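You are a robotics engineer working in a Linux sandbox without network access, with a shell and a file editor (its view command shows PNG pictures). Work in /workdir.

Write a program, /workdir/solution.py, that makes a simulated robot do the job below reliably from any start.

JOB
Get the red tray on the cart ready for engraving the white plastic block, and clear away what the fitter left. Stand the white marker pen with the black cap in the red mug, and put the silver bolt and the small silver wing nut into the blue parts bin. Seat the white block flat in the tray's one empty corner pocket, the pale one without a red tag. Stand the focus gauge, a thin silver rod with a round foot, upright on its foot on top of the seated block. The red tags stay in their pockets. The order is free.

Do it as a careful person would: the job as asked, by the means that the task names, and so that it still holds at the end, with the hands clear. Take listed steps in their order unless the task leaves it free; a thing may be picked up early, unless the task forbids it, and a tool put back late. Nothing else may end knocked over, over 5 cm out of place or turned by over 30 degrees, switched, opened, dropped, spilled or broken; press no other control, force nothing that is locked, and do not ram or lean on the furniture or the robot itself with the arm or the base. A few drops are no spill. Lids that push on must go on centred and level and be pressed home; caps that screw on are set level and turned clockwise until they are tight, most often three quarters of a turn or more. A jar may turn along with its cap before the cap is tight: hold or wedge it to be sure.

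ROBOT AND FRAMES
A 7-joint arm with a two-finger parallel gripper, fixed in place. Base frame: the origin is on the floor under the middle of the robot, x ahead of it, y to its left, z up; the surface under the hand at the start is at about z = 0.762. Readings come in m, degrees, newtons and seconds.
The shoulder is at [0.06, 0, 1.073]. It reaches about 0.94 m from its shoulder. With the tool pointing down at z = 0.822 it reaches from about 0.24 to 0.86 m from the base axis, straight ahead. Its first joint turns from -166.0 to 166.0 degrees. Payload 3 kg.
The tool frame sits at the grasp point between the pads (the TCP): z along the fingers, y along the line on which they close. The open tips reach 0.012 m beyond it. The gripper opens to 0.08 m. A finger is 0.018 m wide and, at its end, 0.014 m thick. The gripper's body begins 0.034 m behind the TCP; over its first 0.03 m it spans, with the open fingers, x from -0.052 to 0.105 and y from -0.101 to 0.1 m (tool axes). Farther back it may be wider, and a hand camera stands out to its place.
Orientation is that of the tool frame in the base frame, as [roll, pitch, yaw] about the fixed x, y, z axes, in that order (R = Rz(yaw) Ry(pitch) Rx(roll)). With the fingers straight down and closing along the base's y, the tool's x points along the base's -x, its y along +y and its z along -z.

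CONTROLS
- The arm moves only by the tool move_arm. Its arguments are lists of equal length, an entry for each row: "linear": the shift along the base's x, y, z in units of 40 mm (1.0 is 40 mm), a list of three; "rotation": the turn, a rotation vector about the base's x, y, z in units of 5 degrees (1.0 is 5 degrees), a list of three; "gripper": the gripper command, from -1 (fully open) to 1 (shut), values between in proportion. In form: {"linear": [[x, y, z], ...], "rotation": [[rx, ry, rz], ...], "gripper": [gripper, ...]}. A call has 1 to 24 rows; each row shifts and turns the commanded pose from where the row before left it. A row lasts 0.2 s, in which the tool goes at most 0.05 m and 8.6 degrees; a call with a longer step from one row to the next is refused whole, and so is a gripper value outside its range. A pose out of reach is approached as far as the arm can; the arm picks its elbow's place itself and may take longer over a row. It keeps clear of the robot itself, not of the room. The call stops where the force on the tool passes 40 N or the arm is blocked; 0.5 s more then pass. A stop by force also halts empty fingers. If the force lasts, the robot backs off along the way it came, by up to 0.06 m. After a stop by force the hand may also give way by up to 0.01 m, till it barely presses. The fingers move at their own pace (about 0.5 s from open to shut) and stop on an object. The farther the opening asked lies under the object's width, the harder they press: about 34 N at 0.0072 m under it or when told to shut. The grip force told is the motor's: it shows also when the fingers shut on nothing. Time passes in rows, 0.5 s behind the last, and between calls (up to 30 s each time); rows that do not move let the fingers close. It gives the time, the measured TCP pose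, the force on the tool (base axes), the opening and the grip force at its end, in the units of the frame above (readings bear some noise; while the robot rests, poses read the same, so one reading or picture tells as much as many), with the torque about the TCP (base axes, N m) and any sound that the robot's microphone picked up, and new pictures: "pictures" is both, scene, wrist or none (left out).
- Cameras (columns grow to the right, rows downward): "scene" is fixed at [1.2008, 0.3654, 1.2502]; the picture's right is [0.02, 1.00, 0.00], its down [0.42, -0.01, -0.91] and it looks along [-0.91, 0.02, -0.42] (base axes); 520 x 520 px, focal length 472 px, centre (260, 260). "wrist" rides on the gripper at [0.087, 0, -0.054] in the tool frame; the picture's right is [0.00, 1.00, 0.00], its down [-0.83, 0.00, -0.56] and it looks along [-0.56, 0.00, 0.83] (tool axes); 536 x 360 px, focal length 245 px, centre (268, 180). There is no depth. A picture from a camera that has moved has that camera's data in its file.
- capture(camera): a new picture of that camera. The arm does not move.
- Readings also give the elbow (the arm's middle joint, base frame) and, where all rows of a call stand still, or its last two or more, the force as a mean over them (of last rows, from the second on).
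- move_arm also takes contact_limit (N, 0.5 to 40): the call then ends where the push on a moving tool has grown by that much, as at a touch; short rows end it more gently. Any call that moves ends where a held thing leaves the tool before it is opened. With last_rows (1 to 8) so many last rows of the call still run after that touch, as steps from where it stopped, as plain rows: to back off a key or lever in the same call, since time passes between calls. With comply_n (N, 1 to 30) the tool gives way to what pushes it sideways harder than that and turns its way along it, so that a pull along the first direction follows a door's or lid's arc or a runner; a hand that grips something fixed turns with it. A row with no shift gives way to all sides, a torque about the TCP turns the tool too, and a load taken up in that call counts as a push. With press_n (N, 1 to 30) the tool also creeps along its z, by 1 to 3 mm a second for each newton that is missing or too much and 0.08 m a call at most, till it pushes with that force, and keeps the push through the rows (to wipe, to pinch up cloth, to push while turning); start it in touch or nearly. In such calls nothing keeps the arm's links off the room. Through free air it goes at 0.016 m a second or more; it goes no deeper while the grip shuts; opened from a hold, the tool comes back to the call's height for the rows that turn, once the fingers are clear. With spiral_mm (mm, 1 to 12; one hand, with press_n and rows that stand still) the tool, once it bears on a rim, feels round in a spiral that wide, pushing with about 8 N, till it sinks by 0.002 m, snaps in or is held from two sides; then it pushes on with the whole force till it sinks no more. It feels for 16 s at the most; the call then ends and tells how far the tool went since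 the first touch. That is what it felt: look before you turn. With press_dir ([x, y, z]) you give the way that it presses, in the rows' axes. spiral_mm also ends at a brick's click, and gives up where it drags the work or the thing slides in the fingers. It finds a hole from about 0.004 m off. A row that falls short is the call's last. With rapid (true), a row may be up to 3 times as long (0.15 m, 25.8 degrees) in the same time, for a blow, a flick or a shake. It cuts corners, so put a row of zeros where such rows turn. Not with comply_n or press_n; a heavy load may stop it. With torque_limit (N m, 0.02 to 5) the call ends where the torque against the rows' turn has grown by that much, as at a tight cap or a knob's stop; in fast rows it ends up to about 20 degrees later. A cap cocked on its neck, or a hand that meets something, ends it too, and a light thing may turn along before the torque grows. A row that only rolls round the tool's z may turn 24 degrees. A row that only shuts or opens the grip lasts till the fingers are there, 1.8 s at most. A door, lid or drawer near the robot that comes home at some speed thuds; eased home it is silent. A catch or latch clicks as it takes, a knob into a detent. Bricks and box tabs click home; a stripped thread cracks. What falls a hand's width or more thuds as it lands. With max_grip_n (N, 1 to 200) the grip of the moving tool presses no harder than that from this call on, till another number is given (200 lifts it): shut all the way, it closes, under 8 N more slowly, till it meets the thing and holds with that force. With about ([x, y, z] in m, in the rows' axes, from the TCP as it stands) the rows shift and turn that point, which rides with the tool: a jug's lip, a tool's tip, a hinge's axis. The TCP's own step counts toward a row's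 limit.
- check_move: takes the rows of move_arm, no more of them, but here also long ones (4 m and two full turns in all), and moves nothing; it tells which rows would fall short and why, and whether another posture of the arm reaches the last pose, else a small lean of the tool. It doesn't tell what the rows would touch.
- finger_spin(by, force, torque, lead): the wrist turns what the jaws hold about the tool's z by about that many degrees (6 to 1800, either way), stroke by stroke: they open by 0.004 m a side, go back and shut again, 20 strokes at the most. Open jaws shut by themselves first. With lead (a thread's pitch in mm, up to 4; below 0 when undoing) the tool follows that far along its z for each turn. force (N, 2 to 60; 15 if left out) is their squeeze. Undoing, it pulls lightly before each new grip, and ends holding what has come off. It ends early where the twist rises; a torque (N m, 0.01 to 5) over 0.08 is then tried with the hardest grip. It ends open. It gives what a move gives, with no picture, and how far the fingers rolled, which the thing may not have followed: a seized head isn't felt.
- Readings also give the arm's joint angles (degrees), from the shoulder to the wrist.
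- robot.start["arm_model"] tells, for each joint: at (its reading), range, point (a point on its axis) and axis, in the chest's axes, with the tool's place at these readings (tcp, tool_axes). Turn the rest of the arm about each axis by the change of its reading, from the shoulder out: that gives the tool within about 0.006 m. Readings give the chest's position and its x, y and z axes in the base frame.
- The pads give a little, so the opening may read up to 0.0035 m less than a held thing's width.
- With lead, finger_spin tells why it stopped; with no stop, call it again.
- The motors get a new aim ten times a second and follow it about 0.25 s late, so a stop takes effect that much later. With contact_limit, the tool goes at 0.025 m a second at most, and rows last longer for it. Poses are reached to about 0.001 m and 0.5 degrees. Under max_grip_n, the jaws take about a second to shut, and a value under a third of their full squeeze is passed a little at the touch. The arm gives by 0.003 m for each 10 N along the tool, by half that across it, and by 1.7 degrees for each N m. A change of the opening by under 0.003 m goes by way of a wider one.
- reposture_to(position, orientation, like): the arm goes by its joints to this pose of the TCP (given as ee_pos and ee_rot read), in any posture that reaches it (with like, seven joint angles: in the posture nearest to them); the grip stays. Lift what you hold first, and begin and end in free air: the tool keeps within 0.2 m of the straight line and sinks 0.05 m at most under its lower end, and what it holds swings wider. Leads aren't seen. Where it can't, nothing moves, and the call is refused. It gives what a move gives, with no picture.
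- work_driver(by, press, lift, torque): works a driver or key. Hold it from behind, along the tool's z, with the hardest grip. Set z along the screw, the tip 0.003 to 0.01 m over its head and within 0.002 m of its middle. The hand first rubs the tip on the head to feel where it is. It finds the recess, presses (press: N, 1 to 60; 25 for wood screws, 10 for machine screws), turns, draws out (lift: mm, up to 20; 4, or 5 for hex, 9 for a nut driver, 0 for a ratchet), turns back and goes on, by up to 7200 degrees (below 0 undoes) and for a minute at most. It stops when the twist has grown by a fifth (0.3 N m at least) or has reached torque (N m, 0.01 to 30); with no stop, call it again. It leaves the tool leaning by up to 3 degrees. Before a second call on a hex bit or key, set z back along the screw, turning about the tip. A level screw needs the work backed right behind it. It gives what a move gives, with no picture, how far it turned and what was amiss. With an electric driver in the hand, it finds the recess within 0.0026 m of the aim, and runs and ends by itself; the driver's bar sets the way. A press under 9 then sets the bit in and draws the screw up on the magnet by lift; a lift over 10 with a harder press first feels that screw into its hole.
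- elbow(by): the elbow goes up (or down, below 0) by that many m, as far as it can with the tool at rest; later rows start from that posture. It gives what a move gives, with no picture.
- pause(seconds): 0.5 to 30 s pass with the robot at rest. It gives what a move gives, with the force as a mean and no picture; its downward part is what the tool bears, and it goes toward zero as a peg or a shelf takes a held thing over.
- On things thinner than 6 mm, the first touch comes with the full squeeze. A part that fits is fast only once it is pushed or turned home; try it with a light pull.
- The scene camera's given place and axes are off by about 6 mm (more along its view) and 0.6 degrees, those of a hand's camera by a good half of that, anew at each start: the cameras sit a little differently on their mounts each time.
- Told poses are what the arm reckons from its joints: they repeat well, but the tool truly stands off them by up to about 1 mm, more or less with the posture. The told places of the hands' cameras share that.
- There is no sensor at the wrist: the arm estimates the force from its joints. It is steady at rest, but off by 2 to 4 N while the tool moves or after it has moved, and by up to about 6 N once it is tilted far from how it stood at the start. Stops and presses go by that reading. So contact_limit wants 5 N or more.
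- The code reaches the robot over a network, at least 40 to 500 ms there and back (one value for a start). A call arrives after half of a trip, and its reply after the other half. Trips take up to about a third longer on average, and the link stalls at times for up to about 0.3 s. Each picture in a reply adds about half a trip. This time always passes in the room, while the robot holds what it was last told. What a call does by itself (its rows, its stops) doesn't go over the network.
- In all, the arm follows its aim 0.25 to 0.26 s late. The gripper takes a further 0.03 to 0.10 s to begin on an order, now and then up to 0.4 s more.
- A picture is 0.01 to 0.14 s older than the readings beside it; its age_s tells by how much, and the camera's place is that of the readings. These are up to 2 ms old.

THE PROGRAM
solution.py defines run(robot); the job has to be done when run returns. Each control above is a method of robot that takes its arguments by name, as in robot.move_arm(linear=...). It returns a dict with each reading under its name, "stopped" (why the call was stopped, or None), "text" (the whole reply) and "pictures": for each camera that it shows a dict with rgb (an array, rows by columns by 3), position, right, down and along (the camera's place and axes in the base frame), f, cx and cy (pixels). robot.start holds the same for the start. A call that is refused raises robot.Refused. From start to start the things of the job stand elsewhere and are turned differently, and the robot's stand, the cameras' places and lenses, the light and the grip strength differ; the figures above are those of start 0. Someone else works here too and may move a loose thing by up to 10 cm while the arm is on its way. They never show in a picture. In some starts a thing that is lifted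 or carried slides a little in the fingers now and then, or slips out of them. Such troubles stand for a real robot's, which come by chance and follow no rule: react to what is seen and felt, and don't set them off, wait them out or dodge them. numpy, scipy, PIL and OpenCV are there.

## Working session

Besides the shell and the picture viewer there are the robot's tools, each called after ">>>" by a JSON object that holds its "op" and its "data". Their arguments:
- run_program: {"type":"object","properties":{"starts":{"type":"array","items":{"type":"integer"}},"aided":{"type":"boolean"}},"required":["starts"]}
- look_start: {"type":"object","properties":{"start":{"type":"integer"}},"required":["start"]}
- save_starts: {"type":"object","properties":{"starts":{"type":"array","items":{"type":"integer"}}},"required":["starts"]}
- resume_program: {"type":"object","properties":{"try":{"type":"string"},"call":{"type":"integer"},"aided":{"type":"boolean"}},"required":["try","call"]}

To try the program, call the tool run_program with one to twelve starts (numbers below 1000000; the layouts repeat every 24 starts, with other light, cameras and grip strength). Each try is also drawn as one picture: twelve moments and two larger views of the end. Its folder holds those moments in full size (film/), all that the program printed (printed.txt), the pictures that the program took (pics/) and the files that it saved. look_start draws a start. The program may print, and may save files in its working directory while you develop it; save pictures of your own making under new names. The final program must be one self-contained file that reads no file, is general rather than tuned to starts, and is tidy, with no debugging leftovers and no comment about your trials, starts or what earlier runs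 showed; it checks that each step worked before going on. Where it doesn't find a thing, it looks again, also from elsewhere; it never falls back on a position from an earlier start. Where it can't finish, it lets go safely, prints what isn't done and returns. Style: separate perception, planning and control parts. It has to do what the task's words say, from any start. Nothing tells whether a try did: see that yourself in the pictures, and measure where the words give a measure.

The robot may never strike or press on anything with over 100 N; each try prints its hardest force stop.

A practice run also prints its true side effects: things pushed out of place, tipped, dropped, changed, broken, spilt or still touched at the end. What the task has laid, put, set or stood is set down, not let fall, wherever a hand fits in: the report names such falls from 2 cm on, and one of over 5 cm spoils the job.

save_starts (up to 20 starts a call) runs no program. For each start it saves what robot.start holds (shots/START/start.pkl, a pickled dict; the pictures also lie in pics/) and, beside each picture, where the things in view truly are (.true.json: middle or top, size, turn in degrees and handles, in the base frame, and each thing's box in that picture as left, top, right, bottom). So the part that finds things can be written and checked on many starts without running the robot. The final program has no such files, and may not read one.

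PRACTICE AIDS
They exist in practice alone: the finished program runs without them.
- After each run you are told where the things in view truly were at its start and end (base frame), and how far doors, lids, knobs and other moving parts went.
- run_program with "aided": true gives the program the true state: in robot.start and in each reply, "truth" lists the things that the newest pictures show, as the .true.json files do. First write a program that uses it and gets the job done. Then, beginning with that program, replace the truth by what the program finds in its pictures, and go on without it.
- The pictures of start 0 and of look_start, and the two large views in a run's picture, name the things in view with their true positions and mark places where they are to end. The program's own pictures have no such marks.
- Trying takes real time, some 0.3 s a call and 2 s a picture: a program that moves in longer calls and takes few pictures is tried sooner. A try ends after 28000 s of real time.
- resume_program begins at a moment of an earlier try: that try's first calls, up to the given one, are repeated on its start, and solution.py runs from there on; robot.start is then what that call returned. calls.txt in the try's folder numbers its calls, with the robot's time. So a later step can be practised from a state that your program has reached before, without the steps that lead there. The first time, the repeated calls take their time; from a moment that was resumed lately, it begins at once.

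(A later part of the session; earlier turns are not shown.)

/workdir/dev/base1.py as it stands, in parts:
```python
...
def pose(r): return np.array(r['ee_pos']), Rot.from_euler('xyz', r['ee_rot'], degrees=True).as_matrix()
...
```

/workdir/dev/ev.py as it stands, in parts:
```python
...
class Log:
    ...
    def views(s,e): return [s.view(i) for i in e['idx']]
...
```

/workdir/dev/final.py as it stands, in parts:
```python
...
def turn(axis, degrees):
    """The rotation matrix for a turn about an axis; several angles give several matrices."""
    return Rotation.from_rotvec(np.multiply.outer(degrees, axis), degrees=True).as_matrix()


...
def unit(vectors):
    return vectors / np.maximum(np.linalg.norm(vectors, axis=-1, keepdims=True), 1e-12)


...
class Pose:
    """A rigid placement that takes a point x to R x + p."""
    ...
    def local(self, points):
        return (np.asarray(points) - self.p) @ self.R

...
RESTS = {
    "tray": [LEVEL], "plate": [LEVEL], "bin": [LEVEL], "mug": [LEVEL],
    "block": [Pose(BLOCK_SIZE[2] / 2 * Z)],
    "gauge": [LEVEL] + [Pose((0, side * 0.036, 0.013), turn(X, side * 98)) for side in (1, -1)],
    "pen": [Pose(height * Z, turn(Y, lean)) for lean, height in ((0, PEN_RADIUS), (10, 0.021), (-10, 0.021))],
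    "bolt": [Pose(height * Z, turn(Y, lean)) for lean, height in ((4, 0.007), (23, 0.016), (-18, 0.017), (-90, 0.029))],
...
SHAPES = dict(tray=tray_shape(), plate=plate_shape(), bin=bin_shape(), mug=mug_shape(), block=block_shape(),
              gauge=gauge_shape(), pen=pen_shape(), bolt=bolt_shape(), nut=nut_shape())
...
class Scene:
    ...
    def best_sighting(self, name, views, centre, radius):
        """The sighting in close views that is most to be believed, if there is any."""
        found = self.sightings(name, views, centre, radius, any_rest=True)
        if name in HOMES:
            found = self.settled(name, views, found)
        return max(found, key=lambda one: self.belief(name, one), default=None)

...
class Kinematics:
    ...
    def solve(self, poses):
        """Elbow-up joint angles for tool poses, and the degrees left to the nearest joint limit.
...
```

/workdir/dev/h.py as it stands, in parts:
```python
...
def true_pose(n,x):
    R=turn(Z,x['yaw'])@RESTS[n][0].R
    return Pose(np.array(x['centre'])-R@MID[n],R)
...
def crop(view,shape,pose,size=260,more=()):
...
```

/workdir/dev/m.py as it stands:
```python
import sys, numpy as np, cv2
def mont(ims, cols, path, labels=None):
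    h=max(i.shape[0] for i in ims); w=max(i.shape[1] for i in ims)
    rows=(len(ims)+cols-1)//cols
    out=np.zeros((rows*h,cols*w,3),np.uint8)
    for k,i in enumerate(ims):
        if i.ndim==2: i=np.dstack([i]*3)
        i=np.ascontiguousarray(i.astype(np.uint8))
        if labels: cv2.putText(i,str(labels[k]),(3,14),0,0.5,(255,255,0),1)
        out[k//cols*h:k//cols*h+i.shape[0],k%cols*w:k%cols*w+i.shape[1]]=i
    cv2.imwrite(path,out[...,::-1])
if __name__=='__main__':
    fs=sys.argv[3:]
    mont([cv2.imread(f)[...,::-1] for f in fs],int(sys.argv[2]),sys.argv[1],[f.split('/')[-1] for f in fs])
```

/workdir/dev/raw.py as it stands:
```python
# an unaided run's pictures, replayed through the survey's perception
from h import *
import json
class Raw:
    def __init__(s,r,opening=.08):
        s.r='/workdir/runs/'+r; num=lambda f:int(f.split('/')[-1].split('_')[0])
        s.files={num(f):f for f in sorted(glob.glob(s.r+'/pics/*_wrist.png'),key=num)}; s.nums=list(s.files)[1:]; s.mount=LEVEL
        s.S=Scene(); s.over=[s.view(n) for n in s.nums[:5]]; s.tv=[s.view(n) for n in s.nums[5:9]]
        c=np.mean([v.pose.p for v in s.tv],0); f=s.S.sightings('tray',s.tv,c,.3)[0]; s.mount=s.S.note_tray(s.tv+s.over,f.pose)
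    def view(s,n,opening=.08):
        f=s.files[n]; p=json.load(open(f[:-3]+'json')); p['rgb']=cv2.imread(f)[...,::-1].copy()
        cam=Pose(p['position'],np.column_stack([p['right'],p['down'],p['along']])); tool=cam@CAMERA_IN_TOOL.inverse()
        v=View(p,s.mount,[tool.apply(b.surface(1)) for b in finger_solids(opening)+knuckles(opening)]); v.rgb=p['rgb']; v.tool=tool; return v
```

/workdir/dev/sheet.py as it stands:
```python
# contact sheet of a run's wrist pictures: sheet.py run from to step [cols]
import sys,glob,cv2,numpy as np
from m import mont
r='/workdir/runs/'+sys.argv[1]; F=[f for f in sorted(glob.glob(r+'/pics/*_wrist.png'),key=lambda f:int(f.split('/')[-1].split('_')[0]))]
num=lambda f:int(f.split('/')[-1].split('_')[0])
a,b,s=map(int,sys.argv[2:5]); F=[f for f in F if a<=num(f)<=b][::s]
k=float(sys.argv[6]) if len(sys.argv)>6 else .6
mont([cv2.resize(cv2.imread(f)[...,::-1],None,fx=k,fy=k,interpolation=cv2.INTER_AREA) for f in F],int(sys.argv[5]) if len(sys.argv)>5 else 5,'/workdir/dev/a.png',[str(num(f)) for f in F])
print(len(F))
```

>>> {"op": "run_program", "data": {"starts": [144,145,146,147,148,149,150,151,152,153,154,155]}}

```text
start 144: the program ran to its end; ended at 643 s after 509 calls; force stops 0; side effects: none; picture: runs/028_start144/film.png
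truly, at the start (base frame, m): marker pen middle [0.367, 0.562, 0.778], turned -45.0 degrees; red mug middle [0.016, 0.56, 0.811], turned 24.0 degrees; bolt middle [0.621, 0.566, 0.778], turned -45.0 degrees; parts bin middle [0.446, 0.1, 0.824], turned 33.0 degrees; wing nut middle [0.486, 0.705, 0.779], turned -45.0 degrees; white plastic block middle [0.361, 0.298, 0.769], turned 43.0 degrees; red tray corner pocket top [0.54, 0.445, 0.766], turned -42.0 degrees; focus gauge middle [0.213, 0.308, 0.798], turned -21.0 degrees
truly, at the end (base frame, m): marker pen middle [-0.011, 0.56, 0.832], turned -44.0 degrees; red mug middle [0.016, 0.56, 0.811], turned 24.0 degrees; parts bin middle [0.446, 0.1, 0.824], turned 33.0 degrees; white plastic block middle [0.54, 0.445, 0.773], turned 139.0 degrees; red tray corner pocket top [0.54, 0.445, 0.766], turned -41.0 degrees; focus gauge middle [0.54, 0.445, 0.817], turned -15.0 degrees; red tag blank middle [0.576, 0.486, 0.768], turned -41.0 degrees; red tag blank middle [0.478, 0.499, 0.768], turned -41.0 degrees; red tag blank middle [0.515, 0.541, 0.768], turned -41.0 degrees; red tag blank middle [0.627, 0.543, 0.768], turned -41.0 degrees; red tag blank middle [0.566, 0.598, 0.768], turned -41.0 degrees; red tray middle [0.509, 0.597, 0.765], turned -41.0 degrees; red tag blank middle [0.664, 0.585, 0.768], turned -41.0 degrees; red tag blank middle [0.416, 0.554, 0.768], turned -41.0 degrees; red tag blank middle [0.453, 0.595, 0.768], turned -41.0 degrees; red tag blank middle [0.602, 0.639, 0.768], turned -41.0 degrees
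the bolt slipped out of the fingers
the gauge slipped out of the fingers
All done.

start 145: the program ran to its end; ended at 626 s after 485 calls; force stops 0; side effects: none; picture: runs/028_start145/film.png
truly, at the start (base frame, m): marker pen middle [0.332, 0.597, 0.778], turned -45.0 degrees; red mug middle [0.081, 0.668, 0.811], turned 41.0 degrees; bolt middle [0.586, 0.601, 0.778], turned -45.0 degrees; parts bin middle [0.556, 0.185, 0.824], turned 87.0 degrees; wing nut middle [0.451, 0.74, 0.779], turned -45.0 degrees; white plastic block middle [0.221, 0.345, 0.769], turned -50.0 degrees; red tray corner pocket top [0.504, 0.48, 0.766], turned -42.0 degrees; focus gauge middle [0.414, 0.397, 0.798], turned 124.0 degrees; red tag blank middle [0.443, 0.535, 0.768], turned -42.0 degrees; nut middle [0.504, 0.204, 0.77], turned -174.0 degrees; red tag blank middle [0.541, 0.521, 0.768], turned -42.0 degrees; red tag blank middle [0.381, 0.589, 0.768], turned -42.0 degrees; red tag blank middle [0.479, 0.576, 0.768], turned -42.0 degrees; nut middle [0.503, 0.172, 0.77], turned -163.0 degrees; nut middle [0.532, 0.171, 0.77], turned -168.0 degrees
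truly, at the end (base frame, m): marker pen middle [0.056, 0.664, 0.832], turned -44.0 degrees; red mug middle [0.081, 0.668, 0.811], turned 41.0 degrees; parts bin middle [0.556, 0.185, 0.824], turned 87.0 degrees; white plastic block middle [0.504, 0.479, 0.773], turned -41.0 degrees; red tray corner pocket top [0.504, 0.48, 0.766], turned -41.0 degrees; focus gauge middle [0.506, 0.476, 0.817], turned 135.0 degrees; red tag blank middle [0.541, 0.521, 0.768], turned -41.0 degrees; red tag blank middle [0.443, 0.535, 0.768], turned -41.0 degrees; red tag blank middle [0.479, 0.576, 0.768], turned -41.0 degrees; red tag blank middle [0.592, 0.579, 0.768], turned -42.0 degrees; red tag blank middle [0.53, 0.634, 0.768], turned -41.0 degrees; red tray middle [0.474, 0.632, 0.765], turned -41.0 degrees; red tag blank middle [0.627, 0.619, 0.768], turned -41.0 degrees; red tag blank middle [0.381, 0.589, 0.768], turned -41.0 degrees; red tag blank middle [0.417, 0.631, 0.768], turned -41.0 degrees; red tag blank middle [0.567, 0.675, 0.768], turned -41.0 degrees
the nut slipped out of the fingers
the block may have been moved
Not done: setting down the nut, which fell into its place

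start 146: the program ran to its end; ended at 844 s after 688 calls; force stops 0; side effects: none; picture: runs/028_start146/film.png
truly, at the start (base frame, m): marker pen middle [0.332, 0.598, 0.778], turned -45.0 degrees; red mug middle [0.128, 0.637, 0.811], turned -137.0 degrees; bolt middle [0.586, 0.601, 0.778], turned -45.0 degrees; parts bin middle [0.67, 0.133, 0.824], turned 34.0 degrees; wing nut middle [0.45, 0.74, 0.779], turned -45.0 degrees; white plastic block middle [0.363, 0.456, 0.769], turned -9.0 degrees; red tray corner pocket top [0.504, 0.48, 0.766], turned -41.0 degrees; focus gauge middle [0.328, 0.386, 0.798], turned 74.0 degrees
truly, at the end (base frame, m): marker pen middle [0.127, 0.647, 0.834], turned -160.0 degrees; red mug middle [0.128, 0.637, 0.811], turned -137.0 degrees; parts bin middle [0.67, 0.133, 0.824], turned 34.0 degrees; white plastic block middle [0.503, 0.479, 0.773], turned -41.0 degrees; red tray corner pocket top [0.504, 0.48, 0.766], turned -41.0 degrees; focus gauge middle [0.503, 0.484, 0.817], turned -90.0 degrees; red tag blank middle [0.541, 0.522, 0.768], turned -41.0 degrees; red tag blank middle [0.442, 0.535, 0.768], turned -41.0 degrees; red tag blank middle [0.479, 0.576, 0.768], turned -41.0 degrees; red tag blank middle [0.592, 0.579, 0.768], turned -41.0 degrees; red tag blank middle [0.53, 0.634, 0.768], turned -41.0 degrees; red tray middle [0.474, 0.632, 0.765], turned -41.0 degrees; red tag blank middle [0.627, 0.62, 0.768], turned -41.0 degrees; red tag blank middle [0.381, 0.59, 0.768], turned -43.0 degrees; red tag blank middle [0.417, 0.631, 0.768], turned -41.0 degrees; red tag blank middle [0.566, 0.675, 0.768], turned -41.0 degrees
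the bolt slipped out of the fingers
the nut slipped out of the fingers
the nut may have been moved
the gauge slipped out of the fingers
the gauge slipped out of the fingers
the mug may have been moved
All done.

start 147: the program ran to its end; ended at 510 s after 405 calls; force stops 0; side effects: none; picture: runs/028_start147/film.png
truly, at the start (base frame, m): marker pen middle [0.367, 0.562, 0.778], turned -45.0 degrees; red mug middle [0.23, 0.334, 0.811], turned -129.0 degrees; bolt middle [0.621, 0.566, 0.778], turned -45.0 degrees; parts bin middle [0.559, 0.095, 0.824], turned -38.0 degrees; wing nut middle [0.486, 0.705, 0.779], turned -45.0 degrees; white plastic block middle [0.504, 0.286, 0.769], turned -46.0 degrees; red tray corner pocket top [0.54, 0.445, 0.766], turned -42.0 degrees; focus gauge middle [0.347, 0.214, 0.798], turned -133.0 degrees
truly, at the end (base frame, m): marker pen middle [0.233, 0.338, 0.833], turned -118.0 degrees; red mug middle [0.23, 0.334, 0.811], turned -129.0 degrees; parts bin middle [0.559, 0.095, 0.824], turned -38.0 degrees; white plastic block middle [0.54, 0.444, 0.773], turned -42.0 degrees; red tray corner pocket top [0.54, 0.445, 0.766], turned -41.0 degrees; focus gauge middle [0.541, 0.445, 0.817], turned -135.0 degrees; red tag blank middle [0.478, 0.499, 0.768], turned -41.0 degrees; red tag blank middle [0.576, 0.486, 0.768], turned -41.0 degrees; red tag blank middle [0.515, 0.541, 0.768], turned -41.0 degrees; red tag blank middle [0.627, 0.544, 0.768], turned -42.0 degrees; red tag blank middle [0.416, 0.554, 0.768], turned -41.0 degrees; red tray middle [0.509, 0.597, 0.765], turned -41.0 degrees; red tag blank middle [0.566, 0.598, 0.768], turned -41.0 degrees; red tag blank middle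 [0.453, 0.595, 0.768], turned -41.0 degrees; red tag blank middle [0.664, 0.585, 0.768], turned -41.0 degrees; red tag blank middle [0.504, 0.653, 0.768], turned -41.0 degrees
All done.

start 148: the program ran to its end; ended at 520 s after 407 calls; force stops 0; side effects: none; picture: runs/028_start148/film.png
truly, at the start (base frame, m): marker pen middle [0.607, 0.137, 0.778], turned -90.0 degrees; red mug middle [0.466, 0.255, 0.811], turned -8.0 degrees; bolt middle [0.789, -0.039, 0.778], turned -90.0 degrees; parts bin middle [0.42, -0.48, 0.824], turned 108.0 degrees; wing nut middle [0.792, 0.155, 0.779], turned -90.0 degrees; white plastic block middle [0.526, 0.027, 0.769], turned -1.0 degrees; red tray corner pocket top [0.646, -0.067, 0.766], turned -87.0 degrees; focus gauge middle [0.327, -0.136, 0.798], turned 107.0 degrees; red tag blank middle [0.636, 0.097, 0.768], turned -87.0 degrees; red tag blank middle [0.641, 0.015, 0.768], turned -87.0 degrees; red tag blank middle [0.631, 0.18, 0.768], turned -87.0 degrees
truly, at the end (base frame, m): marker pen middle [0.436, 0.253, 0.833], turned -149.0 degrees; red mug middle [0.466, 0.255, 0.811], turned -8.0 degrees; bolt middle [0.47, -0.437, 0.772], turned -97.0 degrees; parts bin middle [0.42, -0.48, 0.824], turned 108.0 degrees; wing nut middle [0.465, -0.524, 0.776], turned 170.0 degrees; white plastic block middle [0.647, -0.067, 0.773], turned -87.0 degrees; red tray corner pocket top [0.646, -0.067, 0.766], turned -87.0 degrees; focus gauge middle [0.648, -0.068, 0.817], turned 105.0 degrees; red tag blank middle [0.641, 0.015, 0.768], turned -87.0 degrees; red tag blank middle [0.701, -0.064, 0.768], turned -87.0 degrees; red tag blank middle [0.696, 0.018, 0.768], turned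 -87.0 degrees; red tag blank middle [0.636, 0.097, 0.768], turned -87.0 degrees; red tag blank middle [0.778, -0.059, 0.768], turned -87.0 degrees; red tray middle [0.732, 0.062, 0.765], turned -87.0 degrees; red tag blank middle [0.773, 0.023, 0.768], turned -87.0 degrees; red tag blank middle [0.691, 0.101, 0.768], turned -87.0 degrees
All done.

start 149: the program ran to its end; ended at 502 s after 400 calls; force stops 0; side effects: none; picture: runs/028_start149/film.png
truly, at the start (base frame, m): marker pen middle [0.367, 0.562, 0.778], turned -45.0 degrees; red mug middle [0.231, 0.378, 0.811], turned -37.0 degrees; bolt middle [0.621, 0.566, 0.778], turned -45.0 degrees; parts bin middle [0.564, 0.043, 0.824], turned 75.0 degrees; wing nut middle [0.486, 0.705, 0.779], turned -45.0 degrees; white plastic block middle [0.488, 0.243, 0.769], turned 148.0 degrees; red tray corner pocket top [0.54, 0.445, 0.766], turned -41.0 degrees; focus gauge middle [0.356, 0.401, 0.798], turned -130.0 degrees; red tag blank middle [0.478, 0.5, 0.768], turned -41.0 degrees; red tag blank middle [0.416, 0.554, 0.768], turned -41.0 degrees; red tag blank middle [0.354, 0.609, 0.768], turned -41.0 degrees; red tag blank middle [0.514, 0.541, 0.768], turned -41.0 degrees; red tag blank middle [0.452, 0.595, 0.768], turned -41.0 degrees; red tag blank middle [0.576, 0.486, 0.768], turned -41.0 degrees; red tag blank middle [0.391, 0.65, 0.768], turned -41.0 degrees; red tray middle [0.509, 0.597, 0.765], turned -41.0 degrees
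truly, at the end (base frame, m): red mug middle [0.231, 0.378, 0.811], turned -37.0 degrees; parts bin middle [0.564, 0.043, 0.824], turned 75.0 degrees; white plastic block middle [0.539, 0.445, 0.773], turned 139.0 degrees; red tray corner pocket top [0.54, 0.445, 0.766], turned -41.0 degrees; focus gauge middle [0.538, 0.446, 0.817], turned -135.0 degrees; red tag blank middle [0.576, 0.486, 0.768], turned -41.0 degrees; red tag blank middle [0.627, 0.544, 0.768], turned -41.0 degrees; red tag blank middle [0.514, 0.541, 0.768], turned -41.0 degrees; red tag blank middle [0.478, 0.5, 0.768], turned -41.0 degrees; red tag blank middle [0.565, 0.598, 0.768], turned -42.0 degrees; red tag blank middle [0.664, 0.585, 0.768], turned -41.0 degrees; red tray middle [0.509, 0.597, 0.765], turned -41.0 degrees; red tag blank middle [0.602, 0.64, 0.768], turned -41.0 degrees; red tag blank middle [0.452, 0.595, 0.768], turned -41.0 degrees; red tag blank middle [0.416, 0.554, 0.768], turned -41.0 degrees; red tag blank middle [0.503, 0.653, 0.768], turned -41.0 degrees
All done.

start 150: the program ran to its end; ended at 546 s after 420 calls; force stops 0; side effects: none; picture: runs/028_start150/film.png
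truly, at the start (base frame, m): marker pen middle [0.657, 0.088, 0.778], turned -90.0 degrees; red mug middle [0.382, 0.265, 0.811], turned 159.0 degrees; bolt middle [0.839, -0.089, 0.778], turned -90.0 degrees; parts bin middle [0.391, -0.392, 0.824], turned 162.0 degrees; wing nut middle [0.842, 0.105, 0.779], turned -90.0 degrees; white plastic block middle [0.478, -0.207, 0.769], turned -86.0 degrees; red tray corner pocket top [0.696, -0.117, 0.766], turned -87.0 degrees; focus gauge middle [0.323, 0.027, 0.798], turned 27.0 degrees; red tag blank middle [0.691, -0.035, 0.768], turned -87.0 degrees; red tag blank middle [0.751, -0.114, 0.768], turned -87.0 degrees
truly, at the end (base frame, m): red mug middle [0.382, 0.265, 0.811], turned 159.0 degrees; parts bin middle [0.391, -0.392, 0.824], turned 162.0 degrees; white plastic block middle [0.696, -0.117, 0.773], turned -86.0 degrees; red tray corner pocket top [0.696, -0.117, 0.766], turned -86.0 degrees; focus gauge middle [0.696, -0.117, 0.817], turned 30.0 degrees; red tag blank middle [0.751, -0.114, 0.768], turned -86.0 degrees; red tag blank middle [0.691, -0.035, 0.768], turned -86.0 degrees; red tag blank middle [0.746, -0.032, 0.768], turned -86.0 degrees; red tag blank middle [0.828, -0.109, 0.768], turned -87.0 degrees; red tag blank middle [0.823, -0.027, 0.768], turned -86.0 degrees; red tray middle [0.782, 0.012, 0.765], turned -86.0 degrees; red tag blank middle [0.883, -0.106, 0.768], turned -86.0 degrees; red tag blank middle [0.686, 0.047, 0.768], turned -86.0 degrees; red tag blank middle [0.741, 0.051, 0.768], turned -86.0 degrees; red tag blank middle [0.878, -0.023, 0.768], turned -86.0 degrees; red tag blank middle [0.818, 0.056, 0.768], turned -86.0 degrees
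All done.

start 151: the program ran to its end; ended at 827 s after 698 calls; force stops 0; side effects: none; picture: runs/028_start151/film.png
truly, at the start (base frame, m): marker pen middle [0.367, 0.562, 0.778], turned -45.0 degrees; red mug middle [0.058, 0.493, 0.811], turned -162.0 degrees; bolt middle [0.621, 0.566, 0.778], turned -45.0 degrees; parts bin middle [0.508, 0.173, 0.824], turned 127.0 degrees; wing nut middle [0.486, 0.705, 0.779], turned -45.0 degrees; white plastic block middle [0.36, 0.35, 0.769], turned -5.0 degrees; red tray corner pocket top [0.54, 0.445, 0.766], turned -41.0 degrees; focus gauge middle [0.303, 0.292, 0.798], turned 124.0 degrees; nut middle [0.437, 0.177, 0.77], turned -95.0 degrees; nut middle [0.41, 0.158, 0.77], turned -142.0 degrees; nut middle [0.455, 0.154, 0.77], turned -134.0 degrees; nut middle [0.428, 0.133, 0.77], turned -129.0 degrees; nut middle [0.475, 0.129, 0.77], turned -123.0 degrees; nut middle [0.498, 0.147, 0.77], turned -129.0 degrees; nut middle [0.448, 0.107, 0.77], turned -139.0 degrees; nut middle [0.493, 0.107, 0.77], turned -113.0 degrees
truly, at the end (base frame, m): marker pen middle [0.067, 0.508, 0.833], turned -47.0 degrees; red mug middle [0.058, 0.493, 0.811], turned -162.0 degrees; parts bin middle [0.508, 0.173, 0.824], turned 127.0 degrees; white plastic block middle [0.54, 0.444, 0.773], turned -42.0 degrees; red tray corner pocket top [0.54, 0.445, 0.766], turned -41.0 degrees; focus gauge middle [0.541, 0.439, 0.817], turned -104.0 degrees; red tag blank middle [0.478, 0.5, 0.768], turned -41.0 degrees; red tag blank middle [0.576, 0.486, 0.768], turned -41.0 degrees; red tag blank middle [0.514, 0.541, 0.768], turned -41.0 degrees; red tag blank middle [0.627, 0.544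, 0.768], turned -41.0 degrees; red tag blank middle [0.416, 0.554, 0.768], turned -41.0 degrees; red tray middle [0.509, 0.597, 0.765], turned -41.0 degrees; red tag blank middle [0.565, 0.599, 0.768], turned -41.0 degrees; red tag blank middle [0.453, 0.596, 0.768], turned -42.0 degrees; red tag blank middle [0.664, 0.585, 0.768], turned -41.0 degrees; red tag blank middle [0.503, 0.653, 0.768], turned -41.0 degrees
the bolt slipped out of the fingers
the nut slipped out of the fingers
the gauge slipped out of the fingers
All done.

start 152: the program ran to its end; ended at 836 s after 565 calls; force stops 0; side effects: none; picture: runs/028_start152/film.png
truly, at the start (base frame, m): marker pen middle [0.367, 0.562, 0.778], turned -45.0 degrees; red mug middle [0.082, 0.439, 0.811], turned -45.0 degrees; bolt middle [0.621, 0.566, 0.778], turned -45.0 degrees; parts bin middle [0.525, 0.036, 0.824], turned 66.0 degrees; wing nut middle [0.486, 0.705, 0.779], turned -45.0 degrees; white plastic block middle [0.429, 0.257, 0.769], turned 35.0 degrees; red tray corner pocket top [0.54, 0.445, 0.766], turned -41.0 degrees; focus gauge middle [0.227, 0.327, 0.798], turned -115.0 degrees
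truly, at the end (base frame, m): marker pen middle [0.059, 0.459, 0.832], turned -45.0 degrees; red mug middle [0.082, 0.439, 0.811], turned -45.0 degrees; parts bin middle [0.525, 0.036, 0.824], turned 66.0 degrees; white plastic block middle [0.54, 0.445, 0.773], turned -42.0 degrees; red tray corner pocket top [0.54, 0.445, 0.766], turned -41.0 degrees; focus gauge middle [0.54, 0.445, 0.817], turned -90.0 degrees; red tag blank middle [0.576, 0.486, 0.768], turned -41.0 degrees; red tag blank middle [0.478, 0.5, 0.768], turned -41.0 degrees; red tag blank middle [0.514, 0.541, 0.768], turned -41.0 degrees; red tag blank middle [0.627, 0.544, 0.768], turned -41.0 degrees; red tag blank middle [0.565, 0.599, 0.768], turned -41.0 degrees; red tray middle [0.509, 0.597, 0.765], turned -41.0 degrees; red tag blank middle [0.664, 0.585, 0.768], turned -41.0 degrees; red tag blank middle [0.416, 0.554, 0.768], turned -41.0 degrees; red tag blank middle [0.452, 0.595, 0.768], turned -41.0 degrees; red tag blank middle [0.602, 0.64, 0.768], turned -41.0 degrees
the bolt slipped out of the fingers
the block slipped out of the fingers
the gauge slipped out of the fingers
All done.

start 153: the program ran to its end; ended at 525 s after 408 calls; force stops 0; side effects: bolt was let fall 2 cm into its place; picture: runs/028_start153/film.png
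truly, at the start (base frame, m): marker pen middle [0.527, -0.403, 0.778], turned -135.0 degrees; red mug middle [0.485, -0.083, 0.811], turned -42.0 degrees; bolt middle [0.53, -0.657, 0.778], turned -135.0 degrees; parts bin middle [0.094, -0.647, 0.824], turned 138.0 degrees; wing nut middle [0.669, -0.521, 0.779], turned -135.0 degrees; white plastic block middle [0.218, -0.513, 0.769], turned 110.0 degrees; red tray corner pocket top [0.409, -0.575, 0.766], turned -132.0 degrees; focus gauge middle [0.289, -0.278, 0.798], turned 102.0 degrees; red tag blank middle [0.519, -0.452, 0.768], turned -132.0 degrees; red tag blank middle [0.464, -0.513, 0.768], turned -132.0 degrees; red tag blank middle [0.573, -0.39, 0.768], turned -132.0 degrees; red tag blank middle [0.56, -0.488, 0.768], turned -132.0 degrees
truly, at the end (base frame, m): marker pen middle [0.459, -0.065, 0.833], turned 165.0 degrees; red mug middle [0.485, -0.083, 0.811], turned -42.0 degrees; parts bin middle [0.094, -0.647, 0.824], turned 138.0 degrees; white plastic block middle [0.41, -0.576, 0.773], turned 49.0 degrees; red tray corner pocket top [0.409, -0.575, 0.766], turned -131.0 degrees; focus gauge middle [0.41, -0.577, 0.817], turned 90.0 degrees; red tag blank middle [0.464, -0.513, 0.768], turned -131.0 degrees; red tag blank middle [0.451, -0.612, 0.768], turned -131.0 degrees; red tag blank middle [0.505, -0.55, 0.768], turned -131.0 degrees; red tag blank middle [0.518, -0.451, 0.768], turned -132.0 degrees; red tag blank middle [0.509, -0.663, 0.768], turned -131.0 degrees; red tray middle [0.561, -0.544, 0.765], turned -131.0 degrees; red tag blank middle [0.563, -0.601, 0.768], turned -131.0 degrees; red tag blank middle [0.56, -0.488, 0.768], turned -131.0 degrees; red tag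 blank middle [0.549, -0.699, 0.768], turned -131.0 degrees; red tag blank middle [0.618, -0.539, 0.768], turned -131.0 degrees
All done.

start 154: the program ran to its end; ended at 495 s after 408 calls; force stops 0; side effects: none; picture: runs/028_start154/film.png
truly, at the start (base frame, m): marker pen middle [0.657, 0.138, 0.778], turned -90.0 degrees; red mug middle [0.396, 0.308, 0.811], turned 92.0 degrees; bolt middle [0.839, -0.039, 0.778], turned -90.0 degrees; parts bin middle [0.532, -0.322, 0.824], turned -176.0 degrees; wing nut middle [0.842, 0.155, 0.779], turned -90.0 degrees; white plastic block middle [0.507, 0.038, 0.769], turned -111.0 degrees; red tray corner pocket top [0.696, -0.067, 0.766], turned -87.0 degrees; focus gauge middle [0.436, 0.016, 0.798], turned -40.0 degrees
truly, at the end (base frame, m): marker pen middle [0.396, 0.302, 0.832], turned -89.0 degrees; red mug middle [0.396, 0.308, 0.811], turned 92.0 degrees; bolt middle [0.499, -0.253, 0.771], turned -7.0 degrees; parts bin middle [0.532, -0.322, 0.824], turned -176.0 degrees; wing nut middle [0.472, -0.293, 0.776], turned -73.0 degrees; white plastic block middle [0.696, -0.067, 0.773], turned -86.0 degrees; red tray corner pocket top [0.696, -0.067, 0.766], turned -86.0 degrees; focus gauge middle [0.696, -0.067, 0.817], turned -45.0 degrees; red tag blank middle [0.751, -0.064, 0.768], turned -86.0 degrees; red tag blank middle [0.691, 0.015, 0.768], turned -86.0 degrees; red tag blank middle [0.746, 0.018, 0.768], turned -86.0 degrees; red tag blank middle [0.828, -0.059, 0.768], turned -86.0 degrees; red tag blank middle [0.823, 0.023, 0.768], turned -86.0 degrees; red tray middle [0.782, 0.062, 0.765], turned -86.0 degrees; red tag blank middle [0.883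, -0.056, 0.768], turned -86.0 degrees; red tag blank middle [0.686, 0.097, 0.768], turned -86.0 degrees
All done.

start 155: the program ran to its end; ended at 2196 s after 1610 calls; force stops 0; side effects: bolt was let fall 2 cm into its place; picture: runs/028_start155/film.png
truly, at the start (base frame, m): marker pen middle [0.332, 0.597, 0.778], turned -45.0 degrees; red mug middle [0.175, 0.317, 0.811], turned 146.0 degrees; bolt middle [0.586, 0.601, 0.778], turned -45.0 degrees; parts bin middle [0.487, 0.159, 0.824], turned -57.0 degrees; wing nut middle [0.451, 0.74, 0.779], turned -45.0 degrees; white plastic block middle [0.284, 0.39, 0.769], turned 172.0 degrees; red tray corner pocket top [0.504, 0.48, 0.766], turned -42.0 degrees; focus gauge middle [0.336, 0.199, 0.798], turned 91.0 degrees; nut middle [0.48, 0.21, 0.77], turned 81.0 degrees; nut middle [0.506, 0.224, 0.77], turned 63.0 degrees; nut middle [0.498, 0.184, 0.77], turned 47.0 degrees; nut middle [0.523, 0.2, 0.77], turned 52.0 degrees; nut middle [0.532, 0.241, 0.77], turned 66.0 degrees; nut middle [0.551, 0.22, 0.77], turned 37.0 degrees; nut middle [0.541, 0.174, 0.77], turned 42.0 degrees; nut middle [0.569, 0.193, 0.77], turned 47.0 degrees
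truly, at the end (base frame, m): marker pen middle [0.18, 0.314, 0.833], turned -44.0 degrees; red mug middle [0.175, 0.317, 0.811], turned 146.0 degrees; parts bin middle [0.487, 0.159, 0.824], turned -57.0 degrees
the nut slipped out of the fingers
the nut was not found
the block slipped out of the fingers
the gauge slipped out of the fingers
the nut was not found
the nut was not found
Not done: the wing nut in the bin
```

```bash
cd /workdir/dev; export OMP_NUM_THREADS=1 OPENBLAS_NUM_THREADS=1; ls ../runs/028_start155/pics | grep wrist.png | sort -n | tr '\n' ' ' | sed 's/_wrist.png//g' | cut -c1-420; python sheet.py 028_start155 255 385 1 5 .65
```

```text
000 006 011 017 023 029 037 043 052 059 067 074 081 089 096 103 111 118 125 131 138 144 149 155 163 170 177 184 190 197 203 210 215 221 231 234 245 259 266 272 281 284 300 308 314 320 327 333 339 345 350 355 363 368 373 378 384 389 394 400 405 412 419 426 432 438 443 450 456 462 468 476 481 486 492 499 504 509 516 523 528 533 539 545 552 557 563 568 573 579 585 591 597 602 607 614 620 626 632 638 645 651 658 664 669 
20
```

View /workdir/dev/a.png

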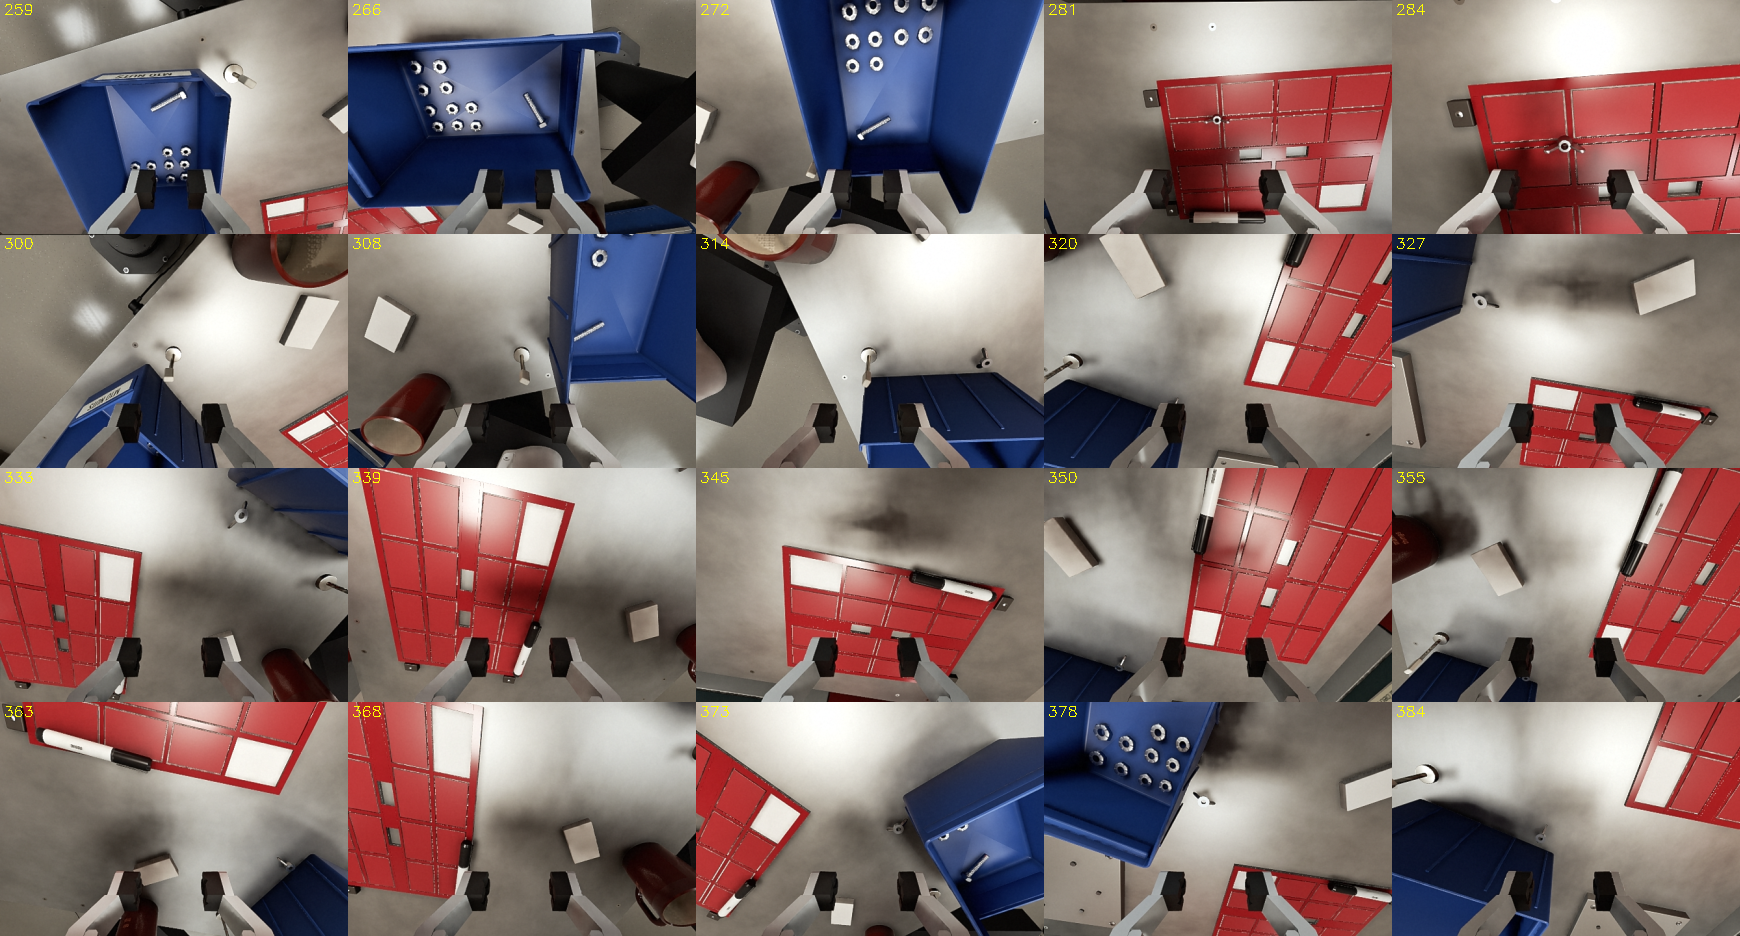

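```bash
cd /workdir/dev; export OMP_NUM_THREADS=1 OPENBLAS_NUM_THREADS=1; cat > t.py <<'E'
from raw import *
R=Raw('028_start155'); S=R.S
S.things['bin']=true_pose('bin',dict(yaw=-57,centre=[0.487,0.159,0.8245]))
obs={314:((985-696)/.65,(358-234)/.65),327:((1481-1392)/.65,(301-234)/.65),333:(241/.65,(516-468)/.65),378:((1203-1044)/.65,(800-702)/.65)}
A=np.zeros((3,3));b=np.zeros(3);V={}
for n,(u,w) in obs.items():
    v=V[n]=R.view(n,.04); d=unit(v.pose.R@np.array([(u-v.centre.real)/v.focal,(w-v.centre.imag)/v.focal,1])); M=np.eye(3)-np.outer(d,d); A+=M;b+=M@v.pose.p
p=np.linalg.solve(A,b); print(p,S.things['bin'].local(p))
ns=[314,327,333,350,363,373,378,384]; views=[R.view(n,.04) for n in ns]
f=S.best_sighting('nut',[views[i] for i in(0,1,2,6)],p,.02); print(f.score,f.pose.p,f.pose.R.round(2))
mont([crop(v,SHAPES['nut'],f.pose,300) for v in views],4,'a.png',[str(n) for n in ns])
E
python t.py
```

```text
[0.49648471 0.28514141 0.77612001] [-0.10062535  0.07665608  0.01412001]
0.16579486400211765 [0.50680312 0.28415929 0.76650043] [[-0.39 -0.56 -0.73]
 [ 0.64 -0.74  0.22]
 [-0.66 -0.38  0.64]]
```

View /workdir/dev/a.png

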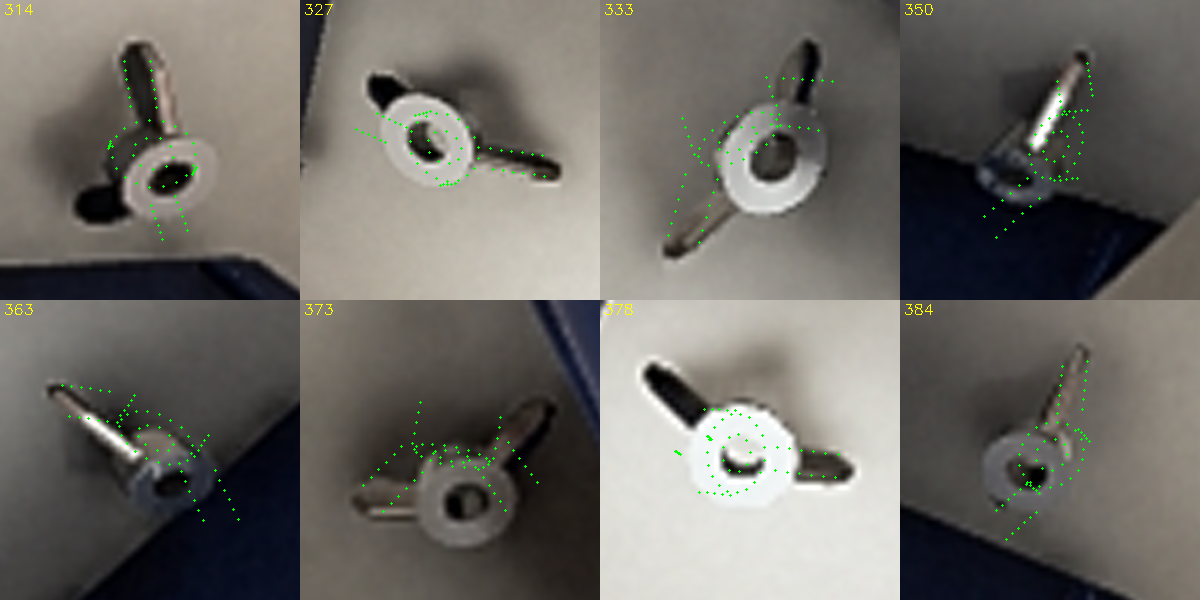

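```bash
cd /workdir/dev; export OMP_NUM_THREADS=1 OPENBLAS_NUM_THREADS=1; cat > t.py <<'E'
from raw import *
import h
R=Raw('028_start155'); S=R.S
S.things['bin']=true_pose('bin',dict(yaw=-57,centre=[0.487,0.159,0.8245])); p=np.array([0.4965,0.285,0.776])
ns=[314,327,333,350,363,373,378,384]; views=[R.view(n,.04) for n in ns]
for lean,hh in((180,.0195),(165,.019),(145,.0163)):
    RESTS['nut'][1:]=[Pose((-.008*np.sin(np.radians(lean)),0,hh),turn(Y,lean)@turn(Z,90))]
    for idx in((0,1,2,6),(5,6,7),(0,1,2),(3,4,5)):
        f=S.best_sighting('nut',[views[i] for i in idx],p,.02); print(lean,idx,round(f.score,2),f.pose.p.round(4),f.pose.R[2].round(2))
    if lean==180: best=S.best_sighting('nut',[views[i] for i in (0,1,2,6)],p,.02)
mont([crop(v,SHAPES['nut'],best.pose,300) for v in views],4,'a.png',[str(n) for n in ns])
E
python t.py; awk '$4=="capture"{printf "\n"} {printf "%s:%s:%s ",$1,$2,substr($4,1,2)}' ../runs/028_start145/calls.txt | sed -n '36,46p' | cut -c1-260
```

```text
180 (0, 1, 2, 6) 0.33 [0.4974 0.2849 0.7815] [-0.  0. -1.]
180 (5, 6, 7) 0.31 [0.4973 0.285  0.7815] [ 0.  0. -1.]
180 (0, 1, 2) 0.33 [0.4969 0.2849 0.7824] [-0.01  0.06 -1.  ]
180 (3, 4, 5) 0.27 [0.4972 0.2845 0.7815] [-0.  0. -1.]
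165 (0, 1, 2, 6) 0.34 [0.4967 0.285  0.7827] [ 0.02 -0.01 -1.  ]
165 (5, 6, 7) 0.28 [0.4965 0.2848 0.7828] [-0.06  0.17 -0.98]
165 (0, 1, 2) 0.33 [0.4968 0.2851 0.7828] [ 0.03  0.02 -1.  ]
165 (3, 4, 5) 0.26 [0.4973 0.2845 0.781 ] [ 0.    0.26 -0.97]
145 (0, 1, 2, 6) 0.24 [0.4978 0.2853 0.7804] [-0.04  0.47 -0.88]
145 (5, 6, 7) 0.21 [0.4952 0.2848 0.7783] [ 0.    0.57 -0.82]
145 (0, 1, 2) 0.21 [0.4996 0.2824 0.7785] [ 0.08  0.55 -0.83]
145 (3, 4, 5) 0.21 [0.4949 0.2846 0.7783] [ 0.    0.57 -0.82]
191:262.8:ca 192:264.5:mo 193:265.6:pa 
194:265.7:ca 195:266.9:mo 196:268.6:mo 197:269.6:mo 198:271.1:mo 199:271.7:ch 200:271.8:ch 201:275.6:mo 202:277.2:el 203:278.3:pa 
204:278.4:ca 205:279.2:ch 206:284.6:mo 207:285.8:mo 208:287.1:mo 209:288.7:mo 210:289.8:mo 211:291.2:mo 212:292.6:mo 213:292.9:ch 214:293.0:ch 215:298.4:mo 216:301.8:mo 217:302.8:el 218:303.9:pa 
219:304.0:ca 220:304.3:ch 221:304.5:ch 222:307.7:mo 223:308.8:pa 
224:308.9:ca 225:309.2:ch 226:309.4:ch 227:312.8:mo 228:313.9:pa 
229:314.1:ca 230:319.2:ch 231:319.4:ch 232:320.4:mo 233:320.5:ch 234:325.9:mo 235:328.2:mo 236:329.3:el 237:330.4:pa 
238:330.6:ca 239:332.2:mo 240:333.4:pa 
241:333.5:ca 242:334.6:mo 243:336.4:mo 244:337.9:mo 245:339.3:mo 246:339.9:ch 247:340.1:ch 248:345.8:mo 249:350.5:mo 250:351.8:el 251:352.9:pa 
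252:353.0:ca 253:353.8:ch 254:360.1:mo 255:361.1:mo 256:362.4:mo 257:362.6:ch 258:362.8:ch 259:368.2:mo 260:372.6:mo 261:373.5:el 262:374.7:pa 
263:374.8:ca 264:375.1:ch 265:375.2:ch 266:378.4:mo 267:379.4:el 268:380.5:pa 
269:380.6:ca 270:380.9:ch 271:381.1:ch 272:384.3:mo 273:385.3:el 274:386.4:pa 
```

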